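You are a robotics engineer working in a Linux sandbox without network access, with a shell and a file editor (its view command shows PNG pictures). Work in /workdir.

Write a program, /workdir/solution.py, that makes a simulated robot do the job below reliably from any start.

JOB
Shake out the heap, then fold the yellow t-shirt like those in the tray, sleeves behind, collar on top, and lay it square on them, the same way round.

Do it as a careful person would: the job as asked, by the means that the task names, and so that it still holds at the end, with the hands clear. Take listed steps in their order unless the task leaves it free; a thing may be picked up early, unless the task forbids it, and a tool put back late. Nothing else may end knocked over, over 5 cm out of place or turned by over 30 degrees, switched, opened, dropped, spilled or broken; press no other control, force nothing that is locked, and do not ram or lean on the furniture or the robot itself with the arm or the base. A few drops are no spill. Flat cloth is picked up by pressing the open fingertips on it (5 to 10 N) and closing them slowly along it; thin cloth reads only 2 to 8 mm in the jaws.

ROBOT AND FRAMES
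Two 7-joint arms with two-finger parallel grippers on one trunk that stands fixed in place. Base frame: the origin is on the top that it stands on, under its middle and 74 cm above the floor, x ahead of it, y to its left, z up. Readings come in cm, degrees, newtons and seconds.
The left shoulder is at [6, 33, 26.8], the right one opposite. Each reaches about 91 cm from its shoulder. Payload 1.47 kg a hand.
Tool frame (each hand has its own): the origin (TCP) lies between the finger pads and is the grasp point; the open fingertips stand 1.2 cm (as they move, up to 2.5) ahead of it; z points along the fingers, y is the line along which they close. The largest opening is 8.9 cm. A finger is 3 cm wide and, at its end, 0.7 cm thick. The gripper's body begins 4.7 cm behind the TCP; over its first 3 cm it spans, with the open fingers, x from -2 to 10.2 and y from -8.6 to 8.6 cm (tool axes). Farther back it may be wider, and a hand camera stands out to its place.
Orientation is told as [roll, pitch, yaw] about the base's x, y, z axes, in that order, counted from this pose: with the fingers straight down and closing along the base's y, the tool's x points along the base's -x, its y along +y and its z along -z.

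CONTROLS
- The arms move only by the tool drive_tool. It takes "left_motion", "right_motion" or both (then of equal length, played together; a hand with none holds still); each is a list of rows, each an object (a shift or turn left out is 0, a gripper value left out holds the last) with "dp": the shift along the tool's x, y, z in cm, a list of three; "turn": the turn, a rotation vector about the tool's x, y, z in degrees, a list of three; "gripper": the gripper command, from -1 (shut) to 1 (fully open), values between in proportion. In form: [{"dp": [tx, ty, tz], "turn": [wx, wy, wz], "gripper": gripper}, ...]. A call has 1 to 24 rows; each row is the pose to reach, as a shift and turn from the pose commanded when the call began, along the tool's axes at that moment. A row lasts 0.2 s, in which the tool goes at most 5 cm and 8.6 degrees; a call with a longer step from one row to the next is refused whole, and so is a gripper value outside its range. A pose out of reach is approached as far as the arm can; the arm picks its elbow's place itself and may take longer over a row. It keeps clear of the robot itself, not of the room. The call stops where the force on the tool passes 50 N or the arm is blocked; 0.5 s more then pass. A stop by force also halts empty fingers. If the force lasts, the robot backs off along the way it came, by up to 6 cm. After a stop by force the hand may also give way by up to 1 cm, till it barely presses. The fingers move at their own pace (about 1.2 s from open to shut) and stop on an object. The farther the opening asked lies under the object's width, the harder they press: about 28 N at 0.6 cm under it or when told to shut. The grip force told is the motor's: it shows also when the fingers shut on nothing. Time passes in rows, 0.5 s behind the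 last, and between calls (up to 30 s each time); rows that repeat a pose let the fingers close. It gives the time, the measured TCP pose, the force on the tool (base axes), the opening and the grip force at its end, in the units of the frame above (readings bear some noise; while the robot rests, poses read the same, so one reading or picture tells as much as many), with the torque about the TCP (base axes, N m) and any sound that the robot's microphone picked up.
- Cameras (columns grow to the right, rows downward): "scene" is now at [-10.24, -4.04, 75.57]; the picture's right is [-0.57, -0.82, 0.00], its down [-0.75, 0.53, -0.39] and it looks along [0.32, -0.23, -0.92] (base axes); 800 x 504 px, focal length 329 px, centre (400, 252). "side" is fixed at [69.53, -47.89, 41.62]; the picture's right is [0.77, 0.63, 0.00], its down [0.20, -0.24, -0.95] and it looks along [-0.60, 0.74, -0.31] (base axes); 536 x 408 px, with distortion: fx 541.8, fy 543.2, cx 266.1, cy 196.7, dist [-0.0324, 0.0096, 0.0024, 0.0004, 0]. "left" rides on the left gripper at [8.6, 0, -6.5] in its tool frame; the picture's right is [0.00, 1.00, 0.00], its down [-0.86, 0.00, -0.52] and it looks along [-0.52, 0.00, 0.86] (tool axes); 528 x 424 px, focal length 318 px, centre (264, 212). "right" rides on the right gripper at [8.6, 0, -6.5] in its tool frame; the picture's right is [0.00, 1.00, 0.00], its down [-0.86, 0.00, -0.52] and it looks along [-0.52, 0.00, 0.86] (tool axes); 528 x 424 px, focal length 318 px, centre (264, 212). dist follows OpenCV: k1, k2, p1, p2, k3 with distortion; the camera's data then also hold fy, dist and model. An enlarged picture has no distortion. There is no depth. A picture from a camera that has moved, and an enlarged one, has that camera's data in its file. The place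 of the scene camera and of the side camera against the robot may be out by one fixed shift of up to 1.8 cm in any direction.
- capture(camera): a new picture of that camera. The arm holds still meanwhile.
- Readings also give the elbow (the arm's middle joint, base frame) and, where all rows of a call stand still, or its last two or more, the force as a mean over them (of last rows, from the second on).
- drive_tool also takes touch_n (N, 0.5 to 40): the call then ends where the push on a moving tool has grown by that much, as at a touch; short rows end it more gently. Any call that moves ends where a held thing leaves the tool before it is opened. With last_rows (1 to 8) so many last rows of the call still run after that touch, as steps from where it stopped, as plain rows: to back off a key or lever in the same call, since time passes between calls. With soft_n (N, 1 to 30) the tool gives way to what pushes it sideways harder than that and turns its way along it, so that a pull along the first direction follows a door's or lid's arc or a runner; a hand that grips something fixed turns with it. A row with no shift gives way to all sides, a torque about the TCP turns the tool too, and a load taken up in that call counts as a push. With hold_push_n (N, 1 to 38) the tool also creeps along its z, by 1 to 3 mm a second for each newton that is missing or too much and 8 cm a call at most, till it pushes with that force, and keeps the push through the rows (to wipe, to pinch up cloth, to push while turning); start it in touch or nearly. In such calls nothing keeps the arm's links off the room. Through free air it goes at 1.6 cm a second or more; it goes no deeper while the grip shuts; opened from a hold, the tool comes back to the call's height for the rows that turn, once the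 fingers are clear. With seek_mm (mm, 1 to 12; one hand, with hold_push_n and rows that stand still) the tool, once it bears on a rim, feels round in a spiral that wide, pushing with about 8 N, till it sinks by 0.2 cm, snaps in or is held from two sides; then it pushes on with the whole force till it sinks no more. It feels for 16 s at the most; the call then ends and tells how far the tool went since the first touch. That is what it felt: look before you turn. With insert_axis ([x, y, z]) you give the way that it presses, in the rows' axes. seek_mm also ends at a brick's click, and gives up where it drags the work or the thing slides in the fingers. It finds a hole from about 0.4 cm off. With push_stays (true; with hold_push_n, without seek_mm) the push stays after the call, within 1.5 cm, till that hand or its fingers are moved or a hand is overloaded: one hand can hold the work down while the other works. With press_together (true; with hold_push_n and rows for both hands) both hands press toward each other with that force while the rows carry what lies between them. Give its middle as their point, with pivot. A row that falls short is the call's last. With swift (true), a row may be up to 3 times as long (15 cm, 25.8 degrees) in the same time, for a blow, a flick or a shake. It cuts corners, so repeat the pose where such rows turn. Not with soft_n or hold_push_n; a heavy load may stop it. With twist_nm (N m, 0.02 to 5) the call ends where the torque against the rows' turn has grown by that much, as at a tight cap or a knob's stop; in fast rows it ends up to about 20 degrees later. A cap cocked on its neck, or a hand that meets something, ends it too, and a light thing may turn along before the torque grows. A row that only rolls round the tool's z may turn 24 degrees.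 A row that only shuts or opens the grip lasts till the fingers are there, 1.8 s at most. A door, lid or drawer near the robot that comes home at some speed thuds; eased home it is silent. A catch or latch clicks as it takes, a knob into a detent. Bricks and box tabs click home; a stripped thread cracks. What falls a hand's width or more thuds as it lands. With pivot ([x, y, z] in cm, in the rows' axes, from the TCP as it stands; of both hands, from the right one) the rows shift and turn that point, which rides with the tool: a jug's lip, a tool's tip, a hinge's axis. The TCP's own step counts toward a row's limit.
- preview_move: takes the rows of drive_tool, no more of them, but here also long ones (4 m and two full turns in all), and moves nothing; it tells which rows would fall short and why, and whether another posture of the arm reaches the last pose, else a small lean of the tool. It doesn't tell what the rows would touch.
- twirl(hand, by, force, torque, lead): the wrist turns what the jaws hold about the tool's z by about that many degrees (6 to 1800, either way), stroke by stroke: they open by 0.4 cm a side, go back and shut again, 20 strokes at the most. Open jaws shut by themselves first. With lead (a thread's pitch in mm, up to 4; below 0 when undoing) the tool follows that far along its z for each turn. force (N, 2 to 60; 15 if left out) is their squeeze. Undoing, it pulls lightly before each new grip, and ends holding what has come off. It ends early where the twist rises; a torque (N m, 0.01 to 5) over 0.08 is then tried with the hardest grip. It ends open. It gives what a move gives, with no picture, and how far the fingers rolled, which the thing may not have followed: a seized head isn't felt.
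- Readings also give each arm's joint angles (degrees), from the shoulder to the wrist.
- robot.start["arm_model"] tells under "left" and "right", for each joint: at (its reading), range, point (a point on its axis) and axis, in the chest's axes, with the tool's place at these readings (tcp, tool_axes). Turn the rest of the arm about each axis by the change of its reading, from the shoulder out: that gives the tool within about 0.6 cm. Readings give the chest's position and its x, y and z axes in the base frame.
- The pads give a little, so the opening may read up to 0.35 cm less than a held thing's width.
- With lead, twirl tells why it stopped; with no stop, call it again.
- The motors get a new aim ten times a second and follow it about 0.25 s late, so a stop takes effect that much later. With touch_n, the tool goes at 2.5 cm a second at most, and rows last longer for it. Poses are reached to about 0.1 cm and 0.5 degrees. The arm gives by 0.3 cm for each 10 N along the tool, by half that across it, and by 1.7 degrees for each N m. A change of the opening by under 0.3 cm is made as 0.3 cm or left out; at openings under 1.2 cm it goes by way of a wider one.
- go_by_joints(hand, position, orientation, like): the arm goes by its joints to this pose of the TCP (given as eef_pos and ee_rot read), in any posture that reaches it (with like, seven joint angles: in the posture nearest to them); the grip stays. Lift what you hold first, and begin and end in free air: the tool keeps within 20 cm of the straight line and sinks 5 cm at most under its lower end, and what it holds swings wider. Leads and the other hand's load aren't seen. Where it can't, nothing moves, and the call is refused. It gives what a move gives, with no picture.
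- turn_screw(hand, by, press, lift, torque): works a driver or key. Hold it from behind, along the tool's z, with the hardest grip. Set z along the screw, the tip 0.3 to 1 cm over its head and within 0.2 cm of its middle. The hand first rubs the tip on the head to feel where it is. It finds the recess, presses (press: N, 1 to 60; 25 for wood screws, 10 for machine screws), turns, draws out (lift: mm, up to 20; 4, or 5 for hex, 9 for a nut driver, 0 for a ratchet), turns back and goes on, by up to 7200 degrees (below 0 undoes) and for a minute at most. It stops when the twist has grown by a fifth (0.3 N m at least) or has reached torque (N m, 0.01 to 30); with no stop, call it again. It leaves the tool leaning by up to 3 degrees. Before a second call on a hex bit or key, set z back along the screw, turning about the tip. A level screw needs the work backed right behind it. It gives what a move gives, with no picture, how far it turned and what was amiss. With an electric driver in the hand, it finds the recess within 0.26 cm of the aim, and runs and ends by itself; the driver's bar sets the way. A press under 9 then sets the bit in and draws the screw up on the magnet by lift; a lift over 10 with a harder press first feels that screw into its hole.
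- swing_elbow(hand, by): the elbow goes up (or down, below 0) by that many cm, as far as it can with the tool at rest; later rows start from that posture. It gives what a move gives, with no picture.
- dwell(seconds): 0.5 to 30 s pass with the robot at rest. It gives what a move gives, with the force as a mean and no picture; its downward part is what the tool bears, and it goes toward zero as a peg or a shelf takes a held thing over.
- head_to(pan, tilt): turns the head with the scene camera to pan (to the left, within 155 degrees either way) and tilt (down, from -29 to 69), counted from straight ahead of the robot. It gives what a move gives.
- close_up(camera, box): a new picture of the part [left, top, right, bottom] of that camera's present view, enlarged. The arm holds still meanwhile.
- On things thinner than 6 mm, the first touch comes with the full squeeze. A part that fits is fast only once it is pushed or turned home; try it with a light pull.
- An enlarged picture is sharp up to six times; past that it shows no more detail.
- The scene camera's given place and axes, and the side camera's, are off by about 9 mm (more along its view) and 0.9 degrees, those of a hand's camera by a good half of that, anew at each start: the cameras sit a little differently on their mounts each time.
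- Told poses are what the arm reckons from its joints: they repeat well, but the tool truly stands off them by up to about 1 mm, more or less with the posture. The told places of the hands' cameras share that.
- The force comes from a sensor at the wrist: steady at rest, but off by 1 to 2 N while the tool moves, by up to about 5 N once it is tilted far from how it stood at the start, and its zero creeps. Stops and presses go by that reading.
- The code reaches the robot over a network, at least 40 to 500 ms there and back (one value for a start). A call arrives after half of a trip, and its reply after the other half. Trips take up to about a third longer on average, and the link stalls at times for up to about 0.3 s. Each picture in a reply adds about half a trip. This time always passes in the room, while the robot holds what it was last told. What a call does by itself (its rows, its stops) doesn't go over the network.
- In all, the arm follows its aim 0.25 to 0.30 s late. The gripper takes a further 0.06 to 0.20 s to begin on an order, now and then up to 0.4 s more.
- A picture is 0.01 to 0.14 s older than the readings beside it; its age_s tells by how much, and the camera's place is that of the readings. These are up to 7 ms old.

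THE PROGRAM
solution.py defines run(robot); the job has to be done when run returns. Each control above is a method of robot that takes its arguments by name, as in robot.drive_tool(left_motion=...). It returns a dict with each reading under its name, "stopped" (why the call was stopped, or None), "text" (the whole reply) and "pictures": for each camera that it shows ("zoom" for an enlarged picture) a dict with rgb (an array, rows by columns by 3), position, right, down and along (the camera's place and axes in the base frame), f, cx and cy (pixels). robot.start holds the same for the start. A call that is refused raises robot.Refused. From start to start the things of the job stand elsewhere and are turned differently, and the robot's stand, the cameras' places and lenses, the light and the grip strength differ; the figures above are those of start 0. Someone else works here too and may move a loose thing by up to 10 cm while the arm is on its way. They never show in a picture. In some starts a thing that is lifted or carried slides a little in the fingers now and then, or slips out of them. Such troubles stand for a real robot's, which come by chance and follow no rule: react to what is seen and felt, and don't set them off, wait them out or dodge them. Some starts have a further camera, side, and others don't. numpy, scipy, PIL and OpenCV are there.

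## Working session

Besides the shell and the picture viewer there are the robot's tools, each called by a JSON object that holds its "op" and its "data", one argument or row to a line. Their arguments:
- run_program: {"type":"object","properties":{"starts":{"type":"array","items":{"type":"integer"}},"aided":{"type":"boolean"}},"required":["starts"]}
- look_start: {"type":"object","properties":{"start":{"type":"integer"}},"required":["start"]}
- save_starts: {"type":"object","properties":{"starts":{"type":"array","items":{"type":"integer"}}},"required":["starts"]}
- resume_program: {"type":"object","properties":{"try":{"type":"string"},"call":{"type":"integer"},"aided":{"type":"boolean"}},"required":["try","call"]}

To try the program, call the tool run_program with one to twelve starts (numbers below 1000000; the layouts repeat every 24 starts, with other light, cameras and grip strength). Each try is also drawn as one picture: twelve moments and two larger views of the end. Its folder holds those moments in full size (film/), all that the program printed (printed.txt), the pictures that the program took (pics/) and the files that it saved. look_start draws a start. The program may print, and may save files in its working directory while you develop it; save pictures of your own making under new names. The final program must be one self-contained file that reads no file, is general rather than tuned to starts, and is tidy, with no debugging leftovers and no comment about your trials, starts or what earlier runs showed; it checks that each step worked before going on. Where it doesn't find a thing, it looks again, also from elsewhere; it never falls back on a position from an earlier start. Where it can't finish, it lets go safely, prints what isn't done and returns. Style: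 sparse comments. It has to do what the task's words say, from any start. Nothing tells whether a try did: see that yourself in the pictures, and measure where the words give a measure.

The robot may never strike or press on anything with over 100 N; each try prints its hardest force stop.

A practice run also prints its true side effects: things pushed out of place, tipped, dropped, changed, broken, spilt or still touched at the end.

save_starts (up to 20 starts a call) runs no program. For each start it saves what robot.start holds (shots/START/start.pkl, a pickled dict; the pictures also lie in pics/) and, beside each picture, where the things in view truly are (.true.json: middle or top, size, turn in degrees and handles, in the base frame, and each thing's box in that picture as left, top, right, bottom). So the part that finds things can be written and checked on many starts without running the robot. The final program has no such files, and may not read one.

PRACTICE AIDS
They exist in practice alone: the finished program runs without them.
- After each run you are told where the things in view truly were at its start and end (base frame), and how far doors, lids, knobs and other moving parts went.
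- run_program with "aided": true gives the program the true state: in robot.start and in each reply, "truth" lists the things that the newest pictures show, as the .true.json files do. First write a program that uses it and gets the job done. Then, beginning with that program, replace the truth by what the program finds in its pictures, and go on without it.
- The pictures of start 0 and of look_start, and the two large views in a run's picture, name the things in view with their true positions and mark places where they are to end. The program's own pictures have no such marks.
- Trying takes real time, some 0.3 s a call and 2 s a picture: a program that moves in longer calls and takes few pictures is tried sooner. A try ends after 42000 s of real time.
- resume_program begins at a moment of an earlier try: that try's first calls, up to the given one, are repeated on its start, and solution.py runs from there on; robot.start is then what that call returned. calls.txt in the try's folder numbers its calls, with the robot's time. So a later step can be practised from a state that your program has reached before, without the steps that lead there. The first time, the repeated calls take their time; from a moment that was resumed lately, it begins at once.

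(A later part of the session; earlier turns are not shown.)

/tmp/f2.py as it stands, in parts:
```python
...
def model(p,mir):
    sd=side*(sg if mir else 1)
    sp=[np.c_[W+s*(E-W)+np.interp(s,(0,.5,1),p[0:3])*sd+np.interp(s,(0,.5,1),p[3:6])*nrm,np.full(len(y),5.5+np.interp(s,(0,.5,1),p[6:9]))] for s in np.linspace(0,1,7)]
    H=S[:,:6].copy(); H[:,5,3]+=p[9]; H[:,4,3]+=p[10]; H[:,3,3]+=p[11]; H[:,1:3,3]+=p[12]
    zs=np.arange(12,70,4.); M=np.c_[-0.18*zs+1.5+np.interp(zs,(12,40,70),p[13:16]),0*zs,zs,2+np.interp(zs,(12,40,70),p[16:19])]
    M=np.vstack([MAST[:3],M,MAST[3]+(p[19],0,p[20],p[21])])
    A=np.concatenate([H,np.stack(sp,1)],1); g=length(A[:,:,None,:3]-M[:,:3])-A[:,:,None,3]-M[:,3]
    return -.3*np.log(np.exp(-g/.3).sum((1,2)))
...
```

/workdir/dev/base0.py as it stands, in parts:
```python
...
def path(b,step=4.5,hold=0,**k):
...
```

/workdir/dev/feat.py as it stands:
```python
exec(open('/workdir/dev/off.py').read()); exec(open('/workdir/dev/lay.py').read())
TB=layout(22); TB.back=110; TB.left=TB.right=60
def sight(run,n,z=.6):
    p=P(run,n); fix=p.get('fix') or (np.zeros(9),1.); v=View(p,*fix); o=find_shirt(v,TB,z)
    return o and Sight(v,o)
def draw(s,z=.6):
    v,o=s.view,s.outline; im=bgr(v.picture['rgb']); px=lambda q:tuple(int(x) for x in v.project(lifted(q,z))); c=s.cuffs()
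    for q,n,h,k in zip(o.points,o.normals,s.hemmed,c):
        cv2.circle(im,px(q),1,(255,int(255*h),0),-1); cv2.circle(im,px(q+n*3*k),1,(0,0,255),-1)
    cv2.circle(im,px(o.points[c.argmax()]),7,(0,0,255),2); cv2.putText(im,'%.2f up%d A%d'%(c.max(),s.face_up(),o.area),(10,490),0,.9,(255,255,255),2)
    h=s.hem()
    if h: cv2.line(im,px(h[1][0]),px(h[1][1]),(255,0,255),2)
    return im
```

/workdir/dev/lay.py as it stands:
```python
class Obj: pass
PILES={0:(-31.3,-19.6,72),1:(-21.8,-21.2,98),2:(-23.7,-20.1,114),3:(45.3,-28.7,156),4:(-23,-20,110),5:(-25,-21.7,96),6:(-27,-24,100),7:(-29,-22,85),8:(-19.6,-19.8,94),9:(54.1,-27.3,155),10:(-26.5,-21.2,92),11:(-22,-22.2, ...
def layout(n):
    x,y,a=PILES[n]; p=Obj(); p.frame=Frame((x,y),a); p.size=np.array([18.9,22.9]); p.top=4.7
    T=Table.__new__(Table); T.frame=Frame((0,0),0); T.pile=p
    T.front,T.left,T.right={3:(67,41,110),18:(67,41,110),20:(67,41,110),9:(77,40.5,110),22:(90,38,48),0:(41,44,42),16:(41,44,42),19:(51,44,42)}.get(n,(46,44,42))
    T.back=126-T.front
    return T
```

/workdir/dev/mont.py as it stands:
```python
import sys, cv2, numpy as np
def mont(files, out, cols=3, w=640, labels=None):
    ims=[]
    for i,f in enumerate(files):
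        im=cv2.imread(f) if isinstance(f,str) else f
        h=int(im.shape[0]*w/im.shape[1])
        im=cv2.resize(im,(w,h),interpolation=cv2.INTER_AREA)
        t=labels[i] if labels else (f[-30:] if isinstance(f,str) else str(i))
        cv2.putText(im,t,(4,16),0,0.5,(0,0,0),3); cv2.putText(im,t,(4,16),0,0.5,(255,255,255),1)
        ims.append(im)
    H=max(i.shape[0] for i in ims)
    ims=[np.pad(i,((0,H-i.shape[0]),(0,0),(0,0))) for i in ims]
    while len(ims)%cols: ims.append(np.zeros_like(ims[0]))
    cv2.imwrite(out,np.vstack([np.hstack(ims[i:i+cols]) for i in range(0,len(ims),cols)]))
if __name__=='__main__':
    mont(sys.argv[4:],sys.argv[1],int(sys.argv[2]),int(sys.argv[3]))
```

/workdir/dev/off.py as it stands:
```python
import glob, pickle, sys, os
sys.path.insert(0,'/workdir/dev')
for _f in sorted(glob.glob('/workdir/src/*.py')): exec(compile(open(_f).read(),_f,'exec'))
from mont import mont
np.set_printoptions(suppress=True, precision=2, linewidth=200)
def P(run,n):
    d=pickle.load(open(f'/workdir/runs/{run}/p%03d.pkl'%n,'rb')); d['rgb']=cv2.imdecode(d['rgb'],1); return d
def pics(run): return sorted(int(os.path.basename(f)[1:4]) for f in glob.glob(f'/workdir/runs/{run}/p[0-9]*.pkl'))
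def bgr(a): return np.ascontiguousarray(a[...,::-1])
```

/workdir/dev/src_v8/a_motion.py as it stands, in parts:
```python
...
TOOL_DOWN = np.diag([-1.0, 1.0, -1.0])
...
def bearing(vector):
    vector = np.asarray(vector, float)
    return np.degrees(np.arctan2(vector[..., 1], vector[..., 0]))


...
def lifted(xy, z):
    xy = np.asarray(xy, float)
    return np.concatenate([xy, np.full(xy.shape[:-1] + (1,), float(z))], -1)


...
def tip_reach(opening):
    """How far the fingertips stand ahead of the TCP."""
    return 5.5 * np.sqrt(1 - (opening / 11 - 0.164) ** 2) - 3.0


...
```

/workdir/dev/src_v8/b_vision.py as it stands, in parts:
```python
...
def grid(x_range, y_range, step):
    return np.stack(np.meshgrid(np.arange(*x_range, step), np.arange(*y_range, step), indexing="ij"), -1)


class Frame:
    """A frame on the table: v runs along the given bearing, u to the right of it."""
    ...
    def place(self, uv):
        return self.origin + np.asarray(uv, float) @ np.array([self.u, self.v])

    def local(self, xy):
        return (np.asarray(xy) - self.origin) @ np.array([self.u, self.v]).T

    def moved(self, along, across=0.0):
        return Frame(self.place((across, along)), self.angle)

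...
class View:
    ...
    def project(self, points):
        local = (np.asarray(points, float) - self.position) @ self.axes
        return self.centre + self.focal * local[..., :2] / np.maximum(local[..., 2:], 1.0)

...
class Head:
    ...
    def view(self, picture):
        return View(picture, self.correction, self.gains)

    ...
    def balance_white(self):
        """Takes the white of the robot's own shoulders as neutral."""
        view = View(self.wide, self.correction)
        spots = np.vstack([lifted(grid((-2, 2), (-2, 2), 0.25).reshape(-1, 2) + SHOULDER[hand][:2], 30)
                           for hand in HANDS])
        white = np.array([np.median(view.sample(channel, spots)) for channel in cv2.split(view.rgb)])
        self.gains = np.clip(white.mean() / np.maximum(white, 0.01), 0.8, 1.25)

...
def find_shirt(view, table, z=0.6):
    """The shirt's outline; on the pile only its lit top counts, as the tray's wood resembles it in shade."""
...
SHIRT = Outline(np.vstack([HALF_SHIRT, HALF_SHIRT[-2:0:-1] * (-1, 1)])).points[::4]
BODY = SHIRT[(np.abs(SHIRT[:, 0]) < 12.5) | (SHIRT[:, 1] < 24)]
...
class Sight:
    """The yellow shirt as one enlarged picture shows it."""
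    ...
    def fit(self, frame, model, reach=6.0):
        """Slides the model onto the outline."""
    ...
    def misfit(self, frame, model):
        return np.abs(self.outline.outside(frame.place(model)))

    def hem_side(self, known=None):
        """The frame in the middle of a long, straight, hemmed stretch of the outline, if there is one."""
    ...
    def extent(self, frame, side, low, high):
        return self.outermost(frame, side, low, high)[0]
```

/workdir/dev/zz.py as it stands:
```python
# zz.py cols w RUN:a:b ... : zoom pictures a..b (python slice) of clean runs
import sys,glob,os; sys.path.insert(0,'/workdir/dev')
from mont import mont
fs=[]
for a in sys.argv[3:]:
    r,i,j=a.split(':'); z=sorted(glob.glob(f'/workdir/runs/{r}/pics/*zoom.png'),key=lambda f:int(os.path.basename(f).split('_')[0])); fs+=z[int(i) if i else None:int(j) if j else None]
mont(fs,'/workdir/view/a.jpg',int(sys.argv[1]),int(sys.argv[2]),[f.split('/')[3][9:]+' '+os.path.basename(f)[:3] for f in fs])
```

```bash
cd /workdir && cat > dev/sl.py <<'X'
# sleeve grip vs. shoulder crease
exec(open('/workdir/dev/feat.py').read())
import re
def nums(l): return [float(x) for x in re.findall(r'-?\d+\.?\d*(?:e-?\d+)?',l)]
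np.set_printoptions(precision=1,suppress=True,floatmode='fixed',sign=' ')
for pre in sys.argv[1:]:
  for d in sorted(glob.glob('/workdir/runs/'+pre+'*'),key=lambda x:int(x.split('start')[1])):
    if not os.path.exists(d+'/log.txt'): continue
    r=os.path.basename(d); pend=None
    for l in open(d+'/log.txt'):
        if l[0]=='#': n=int(l.split()[0][1:])
        if l.startswith('side '): pend=l; dr=''
        if l.startswith('drawn'): dr=l[6:].strip()[:18]
        if l.startswith('fit ') and pend:
            x=nums(l); F=Frame(x[:2],x[2]); s=sight(r,n); q=nums(pend); side=int(q[0]); p=P(r,n)
            t=[t for t in p['truth'] or [] if 'yellow' in t['name']]
            neck=F.local(t[0]['neck'][:2])*(side,1) if t else None
            print(r[9:],'%2d'%side,'2h' if pend.count("'")==4 else '1h','grip',np.abs(q[1:3]),'draw %.0f'%q[-2],'ext',np.array([s.extent(F,side,v-1,v+1) for v in (2,10,20,28,34,38,40)]),'neck',neck,dr)
            pend=None
X
python3 dev/sl.py 039 040 | sort -k3,3 -k10,10 | head -70
```

```text
336  1 1h grip [ 19.2  30.7] draw 0 ext [ 11.2  10.5  10.0   9.5   9.8   9.8   9.7] neck [-0.1 42.8] 
342  1 1h grip [ 21.0  31.9] draw 0 ext [ 11.3  10.6   9.7   9.0   9.1   9.1   8.9] neck [-0.1 42.5] 
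344  1 1h grip [ 21.0  31.1] draw 0 ext [ 12.0  11.1  10.2   9.7   9.8   9.9   9.9] neck [  0.1  42.6] 
348  1 1h grip [ 21.6  31.3] draw 0 ext [ 11.1  10.4   9.8   9.3   9.7   9.6   9.5] neck [-0.3 42.6] 
351  1 1h grip [ 19.4  31.4] draw 0 ext [ 10.9  10.1   9.5   9.1   9.2   9.3   9.1] neck [  0.1  42.7] 
352  1 1h grip [ 19.6  30.8] draw 0 ext [ 11.4  10.1   9.8   9.5   9.7   9.5   9.6] neck [  0.6  42.2] 
359  1 1h grip [ 18.4  33.5] draw 0 ext [ 13.5  11.7   9.3   9.3   9.3   9.2   9.1] neck [-0.1 42.7] 
360  1 1h grip [ 18.6  30.4] draw 0 ext [ 11.1  10.6   9.8   9.2   9.5   9.4   9.4] neck [  0.2  42.5] 
366  1 1h grip [ 20.8  31.3] draw 0 ext [ 12.1  11.1  10.1   9.3   9.3   9.2   9.1] neck [-0.3 42.4] 
367  1 1h grip [ 18.2  33.9] draw 0 ext [ 13.8  13.1   9.2   8.8   9.1   9.3   9.3] neck [  0.8  42.2] 
371  1 1h grip [ 21.2  31.6] draw 0 ext [ 11.8  11.0  10.3   9.7   9.8   9.6   9.6] neck [  0.0  42.6] 
375  1 1h grip [ 19.2  31.2] draw 0 ext [ 11.8  10.6  10.0   9.4   9.5   9.5   9.5] neck [  0.0  42.5] 
376  1 1h grip [ 18.0  33.6] draw 0 ext [ 10.8  10.1   9.5   8.9   9.0   8.8   8.7] neck [-0.1 42.6] 
379  1 1h grip [ 21.3  31.0] draw 0 ext [ 12.2  11.2  10.1   9.6  10.0  10.0  10.0] neck [-0.1 42.5] 
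381  1 1h grip [ 21.9  31.4] draw 0 ext [ 12.8  11.7  10.6  10.0  10.0   9.7   9.8] neck [-0.0 42.8] 
336 -1 2h grip [ 18.9  30.5] draw 9 ext [ 8.6  9.2  9.4  9.6  9.8  9.9  9.9] neck [  0.2  42.7] [-10.   -1.3] -1.9
339  1 2h grip [ 16.8  32.5] draw 9 ext [ 8.6  8.7  8.6  8.3  8.3  8.2  8.0] neck [  0.0  42.9] [ 9.3 -0.5] 0.8587
339 -1 2h grip [ 22.5  31.6] draw 0 ext [ 9.0  9.0  9.3  9.4  9.4  9.3  9.2] neck [  0.1  43.1] 
342 -1 2h grip [ 17.8  31.7] draw 9 ext [ 8.6  8.7  8.9  8.7  8.6  8.3  8.5] neck [  0.3  42.5] [-9.3 -0.6] -1.241
344 -1 2h grip [ 17.3  32.8] draw 9 ext [ 8.7  8.9  9.2  9.2  9.0  9.0  8.9] neck [  0.1  42.6] [-9.1 -1.2] -1.019
345  1 2h grip [ 17.9  30.7] draw 9 ext [ 8.5  8.8  9.0  9.2  9.4  9.4  9.4] neck [  0.9  42.7] [ 8.9 -0.4] 1.2916
345 -1 2h grip [ 20.9  31.9] draw -0 ext [  8.9   9.4   9.9  10.4  10.6  10.6  10.6] neck [  0.1  42.9] 
348 -1 2h grip [ 16.7  31.3] draw 9 ext [ 8.4  8.8  9.1  9.1  9.2  9.0  8.9] neck [  0.5  42.5] [-8.9 -0.5] 0.2237
351 -1 2h grip [ 18.3  31.3] draw 9 ext [ 8.3  8.6  9.0  9.4  9.4  9.2  9.1] neck [-0.0 42.7] [-9.1 -0.5] -0.172
352 -1 2h grip [ 18.1  30.9] draw 9 ext [ 8.8  9.2  9.3  9.0  9.2  9.1  9.0] neck [-0.5 42.2] [-9.8 -1.4] -2.488
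354  1 2h grip [ 18.4  30.5] draw 9 ext [  9.3   9.4   9.8   9.8  10.2  10.2  10.2] neck [  0.1  42.7] [ 9.4 -0.4] 1.1991
354 -1 2h grip [ 21.5  31.3] draw -0 ext [  8.4   8.9   9.8   9.8  10.0   9.9  10.0] neck [-0.3 43.0] 
356  1 2h grip [ 18.6  30.2] draw 9 ext [  9.3   9.6   9.4   9.5   9.9  10.0   9.9] neck [  1.1  42.4] [10.2 -0.5] 2.5304
356 -1 2h grip [ 21.9  31.3] draw 0 ext [  9.1   9.5   9.9  10.3  10.7  10.5  10.3] neck [-0.1 42.7] 
358  1 2h grip [ 15.8  30.3] draw 9 ext [ 8.8  9.2  9.2  9.0  8.7  8.5  8.3] neck [  1.2  43.1] [ 9.6 -1.2] 9.3793
358 -1 2h grip [ 19.7  31.2] draw 0 ext [ 8.3  8.7  9.0  9.3  9.5  9.6  9.4] neck [-1.2 43.5] 
359 -1 2h grip [ 18.3  31.3] draw 9 ext [ 8.5  8.8  8.9  8.8  8.9  8.9  8.9] neck [  0.1  42.7] [-8.9 -0.5] 0.1506
360 -1 2h grip [ 18.0  30.8] draw 9 ext [ 8.5  8.6  8.9  9.0  9.1  8.9  8.7] neck [-0.3 42.3] [-9.4 -0.1] -2.688
363  1 2h grip [ 18.3  31.2] draw 9 ext [ 9.1  9.4  9.0  8.6  8.8  8.7  8.7] neck [  0.8  42.7] [10.2  1.5] 2.1203
363 -1 2h grip [ 22.0  31.7] draw 0 ext [ 8.2  8.8  9.2  9.3  9.7  9.3  9.1] neck [-0.6 42.9] 
366 -1 2h grip [ 17.1  33.5] draw 9 ext [ 9.3  9.4  9.5  9.5  9.5  8.9  8.9] neck [-0.1 42.3] [-10.1   0.6] -2.4
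367 -1 2h grip [ 17.9  31.7] draw 9 ext [ 16.0  16.1  16.1  19.6  21.2  20.5  15.7] neck [-0.4 42.3] 
367 -1 2h grip [ 18.1  32.9] draw 8 ext [ 8.2  9.2  9.2  9.2  9.2  9.1  9.1] neck [  0.3  42.3] [-7.6  0.2] -1.100
367 -1 2h grip [ 19.3  32.0] draw -0 ext [ 12.3  12.1   9.2   8.8   8.8   8.8   8.8] neck [-0.5 42.2] 
371 -1 2h grip [ 19.0  30.6] draw 9 ext [ 8.3  8.7  9.0  9.3  9.6  9.6  9.7] neck [  0.4  42.6] [-9.7  0.6] -1.760
375 -1 2h grip [ 17.7  31.7] draw 9 ext [ 8.6  9.0  9.2  9.4  9.5  9.4  9.5] neck [  0.2  42.5] [-9.3  0.8] -0.506
376 -1 2h grip [ 18.2  31.7] draw 9 ext [ 8.8  8.9  9.0  9.0  9.0  9.0  9.1] neck [-0.5 42.5] [-9.  -0.2] -2.764
378  1 2h grip [ 18.0  32.3] draw 9 ext [ 8.9  9.0  9.1  9.2  9.3  9.6  9.7] neck [  0.7  42.7] [9.8 1.2] 2.909020
378 -1 2h grip [ 22.0  31.2] draw 0 ext [  8.5   9.0   9.6  10.0  10.3  10.3  10.2] neck [-0.4 42.8] 
379 -1 2h grip [ 19.0  30.5] draw 9 ext [ 8.7  8.8  9.0  9.2  9.3  9.1  9.0] neck [-0.1 42.6] [-9.3  0.7] -0.552
380  1 2h grip [ 17.5  32.4] draw 9 ext [ 8.6  8.8  8.7  8.6  8.6  8.6  8.7] neck [  1.2  42.4] [8.6 1.4] 0.029314
380 -1 2h grip [ 21.8  31.4] draw -0 ext [  8.6   9.2   9.8  10.1  10.3  10.2   9.9] neck [-0.5 42.7] 
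381 -1 2h grip [ 17.2  33.9] draw 9 ext [ 8.6  8.8  9.1  9.1  9.1  9.0  9.0] neck [  0.3  42.7] [-9.   1.6] 0.4048
387  1 2h grip [ 19.5  30.5] draw 9 ext [ 8.9  9.0  9.0  8.9  9.3  9.2  9.0] neck [  0.6  42.6] [9.7 1.1] 2.263917
387 -1 2h grip [ 22.1  31.7] draw 0 ext [ 8.7  9.0  9.4  9.6  9.8  9.8  9.6] neck [-0.2 42.9] 
```

```bash
cd /workdir && cat > dev/cl.py <<'X'
# helpers for clean runs
exec(open('/workdir/dev/feat.py').read())
import json,re
np.set_printoptions(precision=1,suppress=True)
def load(f):
    d={k:np.array(v) if isinstance(v,list) else v for k,v in json.load(open(f[:-4]+'.json')).items()}; d['rgb']=cv2.imread(f)[...,::-1]; return d
def files(r): return sorted(glob.glob(f'/workdir/runs/{r}/pics/*.png'),key=lambda f:int(os.path.basename(f).split('_')[0]))
def head(r):
    sc=[f for f in files(r) if 'scene' in f and os.path.exists(f[:-4]+'.json')]
    H=Head(None); H.wide=next(p for p in map(load,sc) if abs(p['right'][1]+1)<.01 and abs(p['along'][2]+.883)<.01); H.balance_white(); return H
def csight(H,f,z=.6):
    v=H.view(load(f)); o=find_shirt(v,TB,z); return o and Sight(v,o)
def rect(s,fr,ur=(-28,28),vr=(-4,48),k=9,label='',z=.6,model=True):
    v=s.view; px=v.project(lifted(fr.place(grid(ur,vr,1/k)),z)).astype(np.float32)
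    im=np.ascontiguousarray(cv2.remap(bgr(v.picture['rgb']),px[...,0],px[...,1],1).transpose(1,0,2)[::-1])
    q=lambda uv:(int((uv[0]-ur[0])*k),int((vr[1]-uv[1])*k))
    if model:
        for u in(-9.4,0,9.4): cv2.line(im,q((u,-3)),q((u,47)),(0,0,255),1)
        for p in SHIRT: cv2.circle(im,q(p),1,(255,0,0),-1)
    cv2.putText(im,label,(2,16),0,.6,(255,255,255),2); return im
def sheet(ims,c):
    while len(ims)%c: ims.append(ims[0]*0)
    cv2.imwrite('/workdir/view/a.jpg',np.vstack([np.hstack(ims[i:i+c]) for i in range(0,len(ims),c)]))
X
cat > /tmp/t.py <<'X'
exec(open('/workdir/dev/cl.py').read())
r='048_start430'; H=head(r); f=lambda n:f'/workdir/runs/{r}/pics/{n:03d}_zoom.png'
s=csight(H,f(100)); F=s.fit(s.hem_side(),BODY); print(F.origin,F.angle,s.misfit(F,BODY).mean()); ims=[rect(s,F)]
side=1; tr=F.local(s.outline.points[::4]); tr=tr[np.abs(side*tr[:,0]+6)<11]
s2=csight(H,f(110)); G=s2.fit(F.moved(0,9),tr,3.0); print(F.local(G.origin),G.angle-F.angle); ims.append(rect(s2,G))
for n in(118,138):
    s3=csight(H,f(n)); model=[BODY[np.abs(BODY[:,0])<8.4]]+[BODY[sd*BODY[:,0]>15] for sd in(-1,1) if s3.extent(G,sd,15,22)>14]
    G2=s3.fit(G,np.vstack(model),3.); print(G.local(G2.origin),G2.angle-G.angle,s3.misfit(G2,model[0]).mean()); G=G2; ims.append(rect(s3,G))
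sheet(ims,4)
X
python3 /tmp/t.py
```

```text
[27.5 23.3] -10.3247964070857 0.5272873664850972
[10.   0.2] 10.414471718471088
[ 0.6 -0.5] -1.8847112647121582 0.3845670615738633
[ 0.1 -0.2] 0.3843827655838745 0.3133475845875187
```

View /workdir/view/a.jpg

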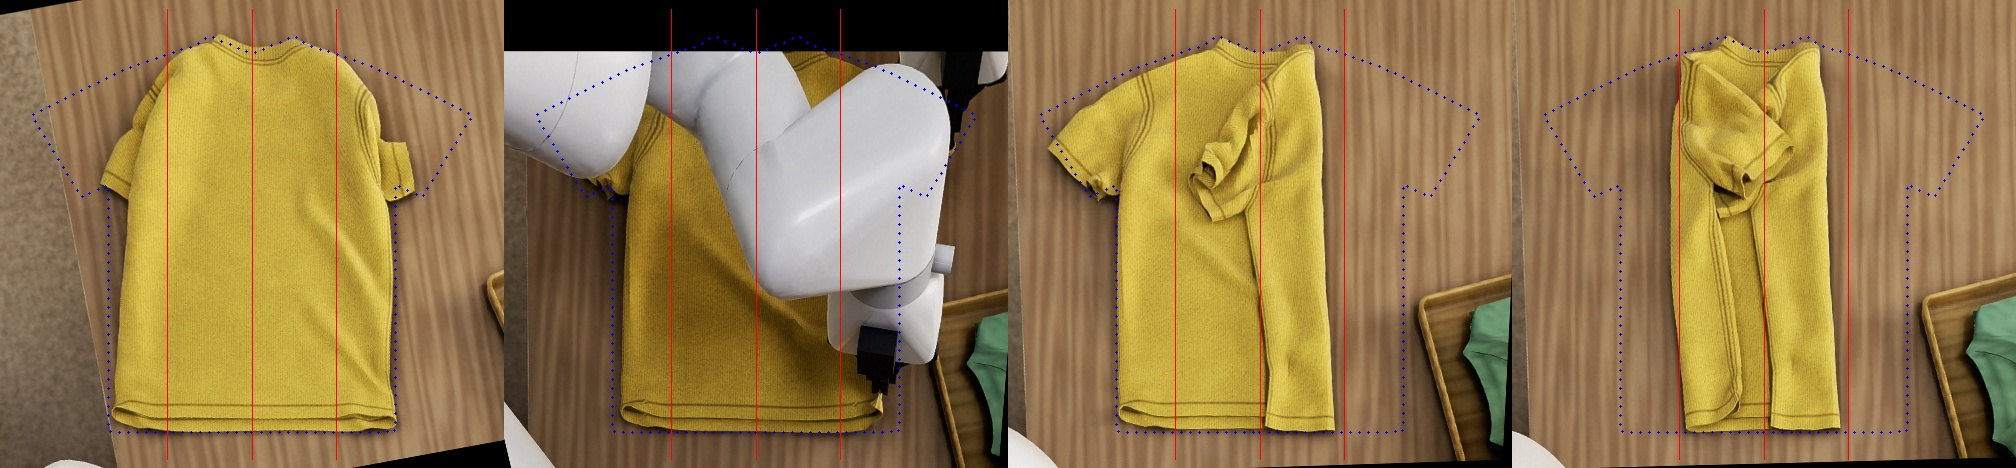

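```bash
cd /workdir && cat > dev/sl2.py <<'X'
# held sleeve after the draw vs. shoulder crease
exec(open('/workdir/dev/feat.py').read())
import re
def nums(l): return [float(x) for x in re.findall(r'-?\d+\.?\d*(?:e-?\d+)?',l)]
def tip(f):
    A=Rotation.from_euler('xyz',f[3:6],degrees=True).as_matrix()@TOOL_DOWN; return np.array(f[:3])+tip_reach(f[9])*A[:,2]
np.set_printoptions(precision=1,suppress=True,floatmode='fixed',sign=' ')
for pre in sys.argv[1:]:
  for d in sorted(glob.glob('/workdir/runs/'+pre+'*'),key=lambda x:int(x.split('start')[1])):
    if not os.path.exists(d+'/log.txt'): continue
    r=os.path.basename(d); pend=None; H={}; st=0
    for l in open(d+'/log.txt'):
        if l[0]=='#': n=int(l.split()[0][1:])
        if l.startswith('     l') or l.startswith('     r'):
            H[l[5]]=nums(l)
            if st and H[l[5]][9]<1: E[l[5]]=tip(H[l[5]])
        if l.startswith('side '): side=int(nums(l)[0]); g=[tip(H[h])[:2] for h in 'lr']; F0=F
        if l.startswith('drawn'): pend=l; held={h:tip(H[h]) for h in 'lr'}; E={}; st=1
        if l.startswith('fit '):
            x=nums(l); F=Frame(x[:2],x[2])
            if pend:
                s=sight(r,n); q=nums(pend); p=P(r,n); D=Frame(F0.place(q[:2]),F0.angle+q[2])
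                t=[t for t in p['truth'] or [] if 'yellow' in t['name']]
                N=Frame(F.origin,bearing(np.array(t[0]['neck'][:2])-F.origin)) if t else F
                h=max('lr',key=lambda h:D.local(held[h][:2])[1]); o='l' if h=='r' else 'r'; S=(side,1)
                print(r[:3],r[9:].rjust(3),'grip',F0.local(g['lr'.index(h)])*S,'turn %4.1f'%(q[2]*side),'held',D.local(held[h][:2])*S,'hem',D.local(held[o][:2])*S,'refit',D.local(F.origin)*S,'%4.1f'%(side*(N.angle-D.angle)),'end',N.local(E[h][:2])*S,'ext',np.array([s.extent(N,side,v-1,v+1) for v in (2,15,28,34,40)]))
            pend=None; st=0
X
python3 dev/sl2.py 035 039 040 043 045 | sort -t'[' -k3,3 | head -70
```

```text
043 440 grip [ 15.9  31.3] turn  1.9 held [ 15.8  31.3] hem [ 13.2   4.0] refit [-0.1  0.1] 359.4 end [  2.6  31.3] ext [ 9.1  9.2  8.9  9.3  8.4]
045 469 grip [ 16.5  30.8] turn  1.2 held [ 16.3  31.2] hem [ 13.4   4.1] refit [-0.4 -0.1] 360.1 end [  3.0  31.1] ext [ 9.4  9.7  9.2  9.2  8.8]
039 348 grip [ 16.8  31.4] turn -0.2 held [ 16.5  31.6] hem [ 14.0   4.0] refit [ 0.1  0.1] 360.1 end [  1.9  31.5] ext [ 8.3  8.8  8.8  8.8  8.4]
045 471 grip [ 16.8  32.6] turn  1.3 held [ 16.5  32.8] hem [ 13.4   4.1] refit [-0.2  0.0] -0.4 end [  2.2  32.9] ext [ 8.8  8.9  8.6  8.6  8.5]
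039 339 grip [ 16.7  32.7] turn  0.9 held [ 16.8  32.6] hem [ 13.4   3.8] refit [-0.1 -0.1] -0.3 end [  1.8  32.6] ext [ 8.6  8.6  8.2  8.2  8.0]
040 381 grip [ 17.3  34.1] turn -0.4 held [ 16.8  34.2] hem [ 13.8   4.0] refit [ 0.2  0.0] 360.1 end [  1.8  34.3] ext [ 8.5  8.9  8.9  8.9  8.7]
045 475 grip [ 16.9  34.3] turn  1.6 held [ 16.9  34.3] hem [ 13.5   3.9] refit [ 0.0  0.0] 360.8 end [  2.3  34.2] ext [ 8.5  9.4  9.2  9.2  9.4]
035 292 grip [ 17.4  31.3] turn -0.7 held [ 17.0  31.5] hem [ 14.2   3.7] refit [-0.2 -0.1] 359.8 end [  1.8  31.7] ext [ 8.6  8.9  8.9  9.0  8.7]
043 432 grip [ 16.8  31.7] turn  1.8 held [ 17.2  32.0] hem [ 13.7   4.3] refit [ 0.0 -0.1]  0.2 end [  1.5  32.1] ext [ 8.5  8.8  8.2  8.3  8.5]
045 464 grip [ 17.2  33.7] turn  1.6 held [ 17.2  34.0] hem [ 13.5   4.1] refit [-0.4 -0.3] 358.5 end [  0.9  34.3] ext [ 8.9  9.5  8.8  8.5  8.2]
043 451 grip [ 16.6  34.0] turn  1.8 held [ 17.3  34.2] hem [ 13.8   4.0] refit [-0.4 -0.3] 359.5 end [  1.5  34.5] ext [ 9.3  9.6  9.4  9.3  8.8]
043 434 grip [ 17.2  31.1] turn  1.4 held [ 17.4  31.3] hem [ 13.7   4.2] refit [ 0.1  0.1] 360.5 end [  1.7  31.4] ext [ 8.7  9.0  9.3  9.6  9.7]
035 302 grip [ 17.8  34.0] turn  0.5 held [ 17.5  34.3] hem [ 13.7   4.1] refit [-0.2  0.0] 359.6 end [  1.1  34.4] ext [ 8.9  9.2  8.8  8.9  8.7]
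039 344 grip [ 17.3  33.0] turn  1.0 held [ 17.6  33.5] hem [ 13.8   4.4] refit [-0.3 -0.3] 359.2 end [  0.8  33.8] ext [ 8.7  9.0  9.1  8.9  8.8]
040 366 grip [ 17.1  33.7] turn  2.5 held [ 17.6  33.8] hem [ 13.4   4.1] refit [-0.1  0.1] 360.1 end [  1.4  33.7] ext [ 9.3  9.5  9.6  9.6  9.0]
040 375 grip [ 17.7  31.9] turn  0.5 held [ 17.7  32.5] hem [ 13.9   4.4] refit [-0.2 -0.1] -0.3 end [  1.0  32.6] ext [ 8.6  9.0  9.2  9.3  9.3]
045 457 grip [ 17.4  32.5] turn  2.0 held [ 17.7  32.7] hem [ 13.5   4.0] refit [-0.3 -0.2] 359.7 end [  0.9  32.8] ext [ 8.8  8.9  8.6  8.5  8.6]
039 342 grip [ 17.8  31.8] turn  1.2 held [ 17.8  31.7] hem [ 13.6   3.8] refit [-0.0 -0.0] 359.8 end [  0.8  31.9] ext [ 8.6  8.7  8.5  8.3  8.2]
039 359 grip [ 18.3  31.4] turn -0.2 held [ 17.9  31.8] hem [ 13.8   4.1] refit [-0.1  0.1] 360.4 end [  1.4  31.7] ext [ 8.5  8.8  8.7  8.8  8.8]
040 380 grip [ 17.6  32.6] turn  0.0 held [ 17.9  32.8] hem [ 14.3   4.1] refit [-0.0 -0.2] -1.8 end [-0.0 33.1] ext [ 8.5  8.4  7.8  7.6  7.5]
035 299 grip [ 17.7  31.0] turn  0.6 held [ 18.0  31.0] hem [ 14.0   3.8] refit [-0.0 -0.1] 360.1 end [  0.8  31.2] ext [ 8.6  8.9  9.2  9.4  9.5]
039 351 grip [ 18.4  31.4] turn  0.2 held [ 18.1  31.4] hem [ 13.8   3.9] refit [-0.0 -0.1]  0.5 end [  0.9  31.6] ext [ 8.3  8.8  9.4  9.4  9.1]
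045 460 grip [ 18.0  31.3] turn  2.7 held [ 18.1  31.5] hem [ 13.2   4.0] refit [-0.6 -0.2] 358.5 end [  0.2  31.8] ext [ 9.6  9.6  9.1  9.0  8.7]
035 307 grip [ 18.1  31.6] turn  2.4 held [ 18.1  31.8] hem [ 13.3   4.0] refit [-0.4 -0.0] 359.6 end [  0.7  31.8] ext [ 9.3  9.5  9.2  9.4  9.3]
035 305 grip [ 18.7  30.6] turn -0.3 held [ 18.2  30.9] hem [ 13.8   4.1] refit [-0.2  0.1] 359.8 end [  0.5  30.8] ext [ 8.6  8.7  9.0  9.2  8.9]
043 436 grip [ 17.5  32.1] turn  2.1 held [ 18.2  32.6] hem [ 13.9   4.4] refit [-0.2 -0.1] 359.8 end [  0.7  32.7] ext [ 8.9  9.2  8.7  8.5  8.2]
043 445 grip [ 17.8  31.3] turn  1.8 held [ 18.3  31.4] hem [ 13.9   4.2] refit [-0.1 -0.2] 360.8 end [  0.8  31.6] ext [ 8.6  9.0  9.3  9.6  9.7]
039 345 grip [ 17.9  30.9] turn  1.3 held [ 18.4  30.5] hem [ 13.9   3.5] refit [-0.4 -0.3] -1.2 end [-0.2 30.9] ext [ 8.5  8.6  8.6  8.7  8.6]
035 295 grip [ 18.6  30.6] turn  1.2 held [ 18.4  30.7] hem [ 13.4   4.1] refit [-0.4 -0.2] -0.5 end [  0.4  31.0] ext [ 8.6  9.0  9.1  9.3  9.1]
040 363 grip [ 18.3  31.4] turn  2.1 held [ 18.4  30.8] hem [ 13.1   3.4] refit [-0.3 -0.3] -1.2 end [-0.0 31.2] ext [ 9.0  9.1  8.0  8.1  7.9]
043 437 grip [ 17.8  33.5] turn  2.0 held [ 18.4  34.1] hem [ 13.8   4.5] refit [-0.3 -0.3] 360.2 end [  0.9  34.3] ext [  9.2   9.7   9.7  10.0   9.7]
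039 352 grip [ 18.1  31.2] turn  2.5 held [ 18.5  31.1] hem [ 13.3   4.2] refit [-0.6 -0.2] 359.4 end [  0.4  31.4] ext [ 8.9  9.4  9.3  9.6  9.4]
045 456 grip [ 17.5  31.4] turn  3.4 held [ 18.5  31.3] hem [ 13.4   3.9] refit [-0.7 -1.0] 359.4 end [  0.6  32.3] ext [ 9.5  9.7  9.5  9.7  9.3]
035 290 grip [ 18.7  31.0] turn  0.9 held [ 18.6  31.5] hem [ 13.5   4.4] refit [-0.1  0.1] 360.0 end [  0.4  31.4] ext [ 8.7  9.0  9.4  9.6  9.6]
040 378 grip [ 18.0  32.5] turn  2.9 held [ 18.6  31.9] hem [ 13.6   3.5] refit [-0.4 -0.1] -1.0 end [  0.2  32.1] ext [ 8.9  8.9  8.7  8.7  9.0]
040 367 grip [ 18.4  33.0] turn  1.1 held [ 18.6  33.3] hem [ 12.8   3.9] refit [ 0.1  0.0] -0.2 end [-0.1 33.1] ext [ 8.2  9.3  9.0  9.0  8.8]
043 439 grip [ 17.9  31.2] turn  2.0 held [ 18.7  31.1] hem [ 14.0   4.0] refit [ 0.0 -0.0]  0.3 end [  0.2  31.3] ext [ 8.6  9.2  9.5  9.7  9.7]
035 301 grip [ 18.0  31.0] turn  2.1 held [ 18.7  31.3] hem [ 13.8   4.2] refit [-0.1 -0.1] 360.3 end [  0.4  31.4] ext [ 8.7  9.3  9.5  9.6  9.5]
039 354 grip [ 18.4  30.6] turn  1.2 held [ 18.9  30.4] hem [ 13.7   3.5] refit [-0.1 -0.3]  0.0 end [  0.4  30.6] ext [  9.3   9.6   9.7  10.1  10.1]
045 458 grip [ 18.1  30.7] turn  2.1 held [ 18.9  31.0] hem [ 13.9   4.3] refit [-0.2 -0.0] 360.2 end [  0.1  31.0] ext [ 9.1  9.5  9.4  9.4  9.5]
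035 293 grip [ 18.3  31.1] turn  1.1 held [ 18.9  31.4] hem [ 14.2   4.2] refit [ 0.0 -0.0] 360.0 end [-0.0 31.4] ext [ 8.5  9.1  9.2  9.4  9.4]
040 360 grip [ 17.9  31.1] turn  2.7 held [ 19.0  31.3] hem [ 13.6   4.4] refit [ 0.2 -0.1]  0.9 end [-0.2 31.4] ext [ 8.5  8.9  9.2  9.4  9.0]
040 379 grip [ 18.9  30.8] turn  0.6 held [ 19.1  31.1] hem [ 13.8   4.2] refit [-0.2 -0.0] 360.4 end [-0.1 31.1] ext [ 8.7  9.0  9.2  9.3  9.0]
039 356 grip [ 18.6  30.3] turn  2.5 held [ 19.2  29.8] hem [ 13.7   3.3] refit [-0.4 -0.3] -1.4 end [-0.5 30.0] ext [ 9.2  9.2  8.7  9.0  8.9]
039 336 grip [ 19.0  30.6] turn  1.9 held [ 19.2  31.0] hem [ 13.5   4.3] refit [-0.2  0.2] 360.0 end [-0.2 30.9] ext [ 8.6  9.2  9.5  9.7  9.7]
040 371 grip [ 19.1  30.8] turn  1.8 held [ 19.2  31.1] hem [ 13.5   4.3] refit [-0.0  0.1] 360.2 end [-0.4 31.0] ext [ 8.3  8.6  9.1  9.2  9.3]
043 453 grip [ 19.0  31.1] turn  1.3 held [ 19.2  31.5] hem [ 13.8   4.3] refit [-0.1 -0.0] 360.0 end [-0.3 31.6] ext [ 8.5  8.8  9.0  9.2  9.6]
040 376 grip [ 18.2  31.7] turn  2.8 held [ 19.2  31.9] hem [ 13.8   4.1] refit [-0.7  0.1] 359.8 end [-0.2 31.9] ext [ 8.8  9.2  9.3  9.4  9.5]
045 477 grip [ 19.0  30.5] turn  3.7 held [ 19.3  30.6] hem [ 13.1   4.3] refit [-0.6 -0.0] 359.9 end [  0.0  30.6] ext [ 9.2  9.6  9.5  9.6  9.3]
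043 433 grip [ 19.0  31.5] turn  3.3 held [ 19.7  31.5] hem [ 13.4   4.0] refit [-0.4 -0.6]  1.2 end [-0.2 32.1] ext [ 9.1  9.5  9.4  9.9  9.9]
035 309 grip [ 19.8  30.8] turn  1.9 held [ 19.9  30.9] hem [ 13.2   4.1] refit [-0.3 -0.1] 359.7 end [-1.0 31.0] ext [ 8.7  9.4  9.5  9.7  9.3]
040 387 grip [ 19.6  30.7] turn  2.3 held [ 20.0  30.2] hem [ 13.7   3.6] refit [-0.3 -0.3] -1.2 end [-1.5 30.6] ext [ 8.9  8.8  8.5  8.8  8.5]
043 455 grip [ 19.2  31.2] turn  3.1 held [ 20.1  31.4] hem [ 13.1   4.1] refit [ 0.2 -0.1] 360.3 end [-1.3 31.6] ext [ 8.5  8.7  8.9  9.3  9.5]
039 358 grip [ 15.8  30.4] turn  9.4 held [ 20.2  28.3] hem [ 14.0   2.4] refit [-0.3 -0.4] -2.8 end [-2.9 28.8] ext [ 8.7  8.9  8.2  7.8  7.3]
045 461 grip [ 19.1  31.0] turn  3.8 held [ 20.5  31.2] hem [ 13.8   4.4] refit [ 0.2 -0.3] 360.2 end [-1.7 31.6] ext [ 8.4  8.7  9.0  9.1  8.4]
045 479 grip [ 20.9  30.7] turn  1.2 held [ 21.4  31.2] hem [ 13.9   4.4] refit [ 0.1  0.1] 360.7 end [-2.1 31.2] ext [ 8.5  8.8  9.0  9.1  9.4]
043 447 grip [ 20.4  31.1] turn  3.7 held [ 21.7  31.5] hem [ 13.7   4.4] refit [-0.2  0.0]  0.1 end [-2.7 31.7] ext [ 9.0  9.3  9.0  9.2  9.2]
035 289 grip [ 17.5  31.3] turn  9.1 held [ 22.1  30.8] hem [ 14.3   4.0] refit [-0.3 -0.4] -0.5 end [-3.5 31.0] ext [ 8.0  9.0  9.1  9.1  8.8]
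035 298 grip [ 19.5  31.4] turn  4.7 held [ 22.1  31.4] hem [ 14.5   4.4] refit [-0.3  0.0] 359.8 end [-3.1 31.4] ext [ 8.5  9.0  9.4  9.6  9.4]
045 463 grip [ 20.6  32.4] turn  4.6 held [ 22.6  32.0] hem [ 13.6   4.2] refit [ 0.1  0.0]  0.3 end [-3.9 32.1] ext [ 8.6  8.5  7.9  8.1  8.0]
```

```bash
cd /workdir && python3 dev/zz.py 6 330 048_start421:-8:-2 048_start425:-8:-2 048_start431:-8:-2 048_start422:-8:-2 048_start429:-8:-2
```

```text
(no output)
```

View /workdir/view/a.jpg

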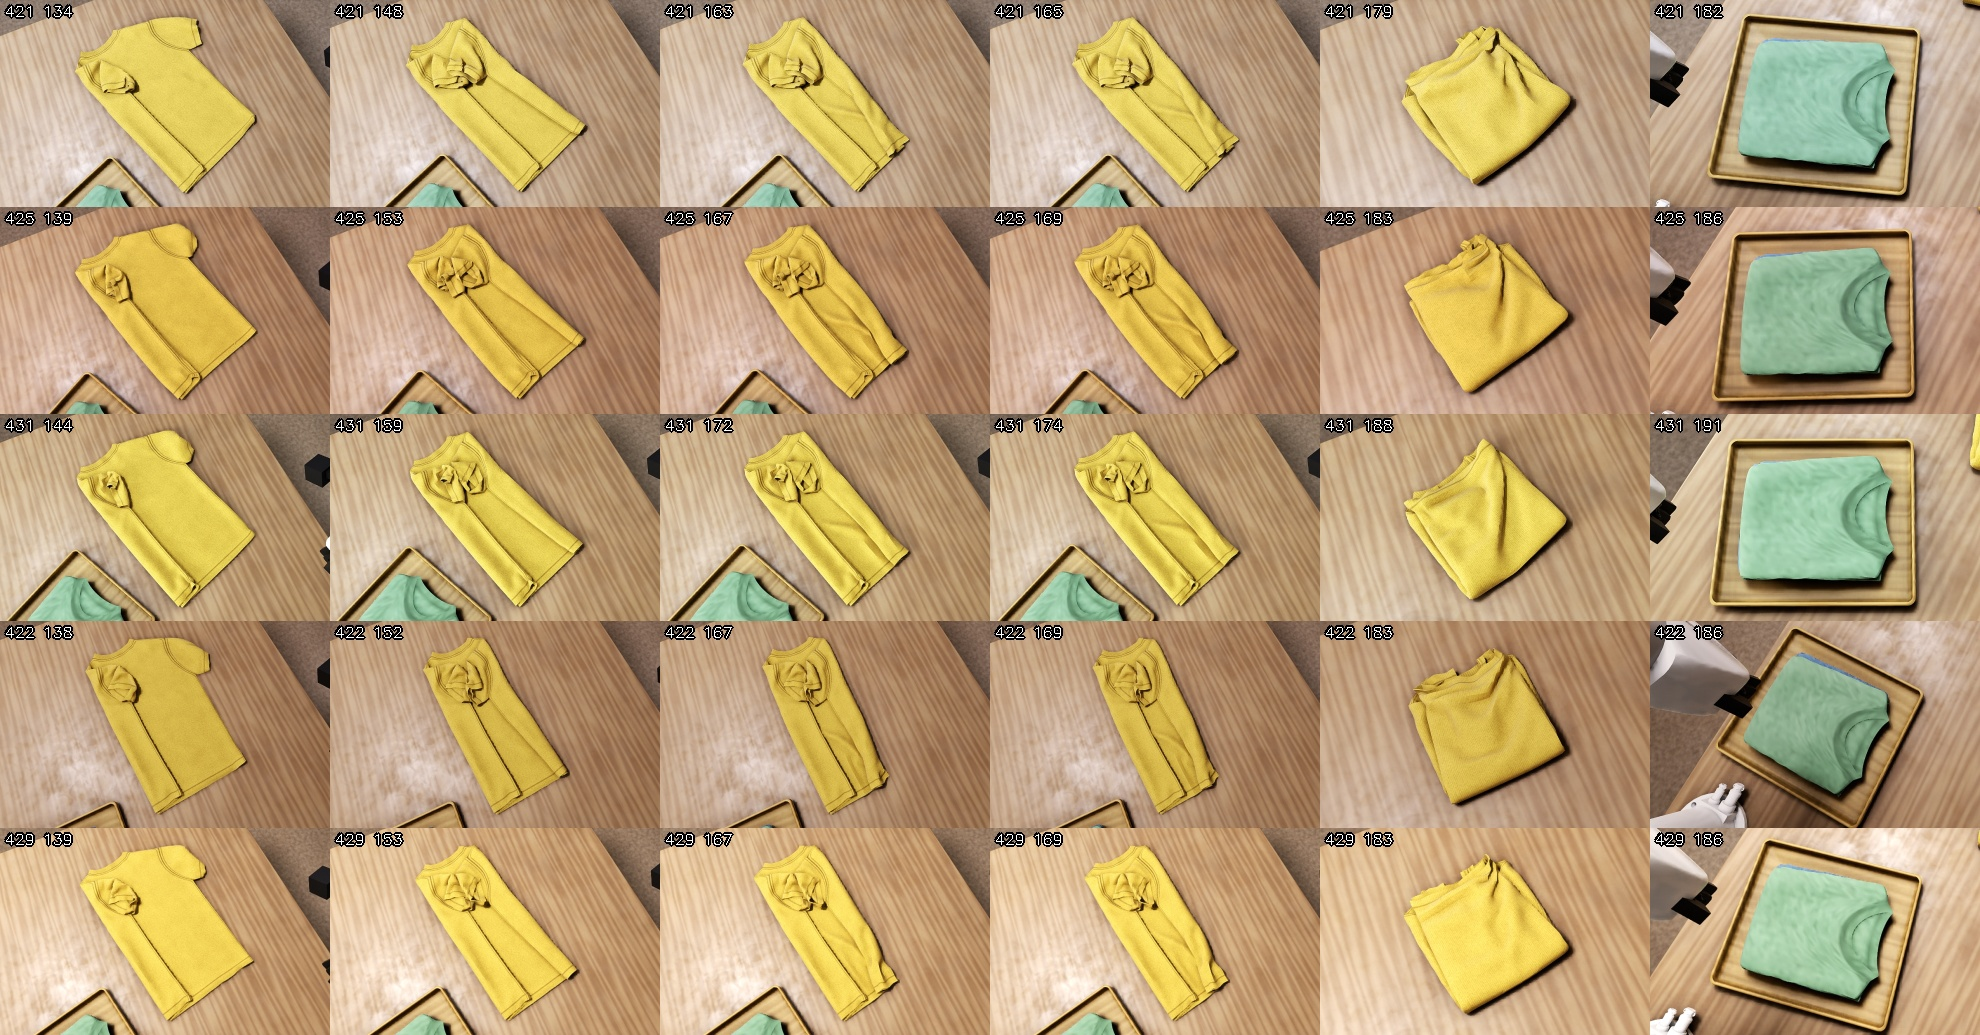

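```bash
cd /workdir && for d in runs/043*; do echo -n "$(basename $d) "; head -1 $d/log.txt | cut -c1-100; done; python3 - <<'X'
import subprocess,glob,re
X
```

```text
043_start432 {'limit': 6500, 'once': 1, 'hemv': 3.5, 'drag': 2}
043_start433 {'limit': 6500, 'once': 1, 'hemv': 7, 'drag': 3.5}
043_start434 {'limit': 6500, 'once': 1, 'hemv': 13, 'drag': 2}
043_start436 {'limit': 6500, 'once': 1, 'hemv': 3.5, 'drag': 3.5}
043_start437 {'limit': 6500, 'once': 1, 'hemv': 7, 'drag': 2}
043_start439 {'limit': 6500, 'once': 1, 'hemv': 13, 'drag': 3.5}
043_start440 {'limit': 6500, 'once': 1, 'hemv': 3.5, 'drag': 2}
043_start445 {'limit': 6500, 'once': 1, 'hemv': 7, 'drag': 3.5}
043_start447 {'limit': 6500, 'once': 1, 'hemv': 13, 'drag': 2}
043_start451 {'limit': 6500, 'once': 1, 'hemv': 3.5, 'drag': 3.5}
043_start453 {'limit': 6500, 'once': 1, 'hemv': 7, 'drag': 2}
043_start455 {'limit': 6500, 'once': 1, 'hemv': 13, 'drag': 3.5}
```

```bash
cd /workdir && cat > /tmp/t.py <<'X'
exec(open('/workdir/dev/cl.py').read())
def nums(l): return [float(x) for x in re.findall(r'-?\d+\.?\d*(?:e-?\d+)?',l)]
rows=[[],[],[]]
for r in [f'043_start{k}' for k in (433,437,445,453,434,439,447,455)]:
    L=[];K=None
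    for l in open(f'/workdir/runs/{r}/log.txt'):
        if l[0]=='#': n=int(l.split()[0][1:])
        if l.startswith('fit '): x=nums(l); L.append((n,Frame(x[:2],x[2])))
        if l.startswith('stack end'): K=KK
        if l.startswith('packet '): KK=n
    for i,(n,F) in enumerate([L[-3],L[-1],(K,L[-1][1])]):
        rows[i].append(rect(sight(r,n),F,(-12,15),(-2,46) if i<2 else (16,46),9,r[9:],model=False))
cv2.imwrite('/workdir/view/a.jpg',np.vstack([np.hstack(x) for x in rows]))
X
python3 /tmp/t.py
```

```text
(no output)
```

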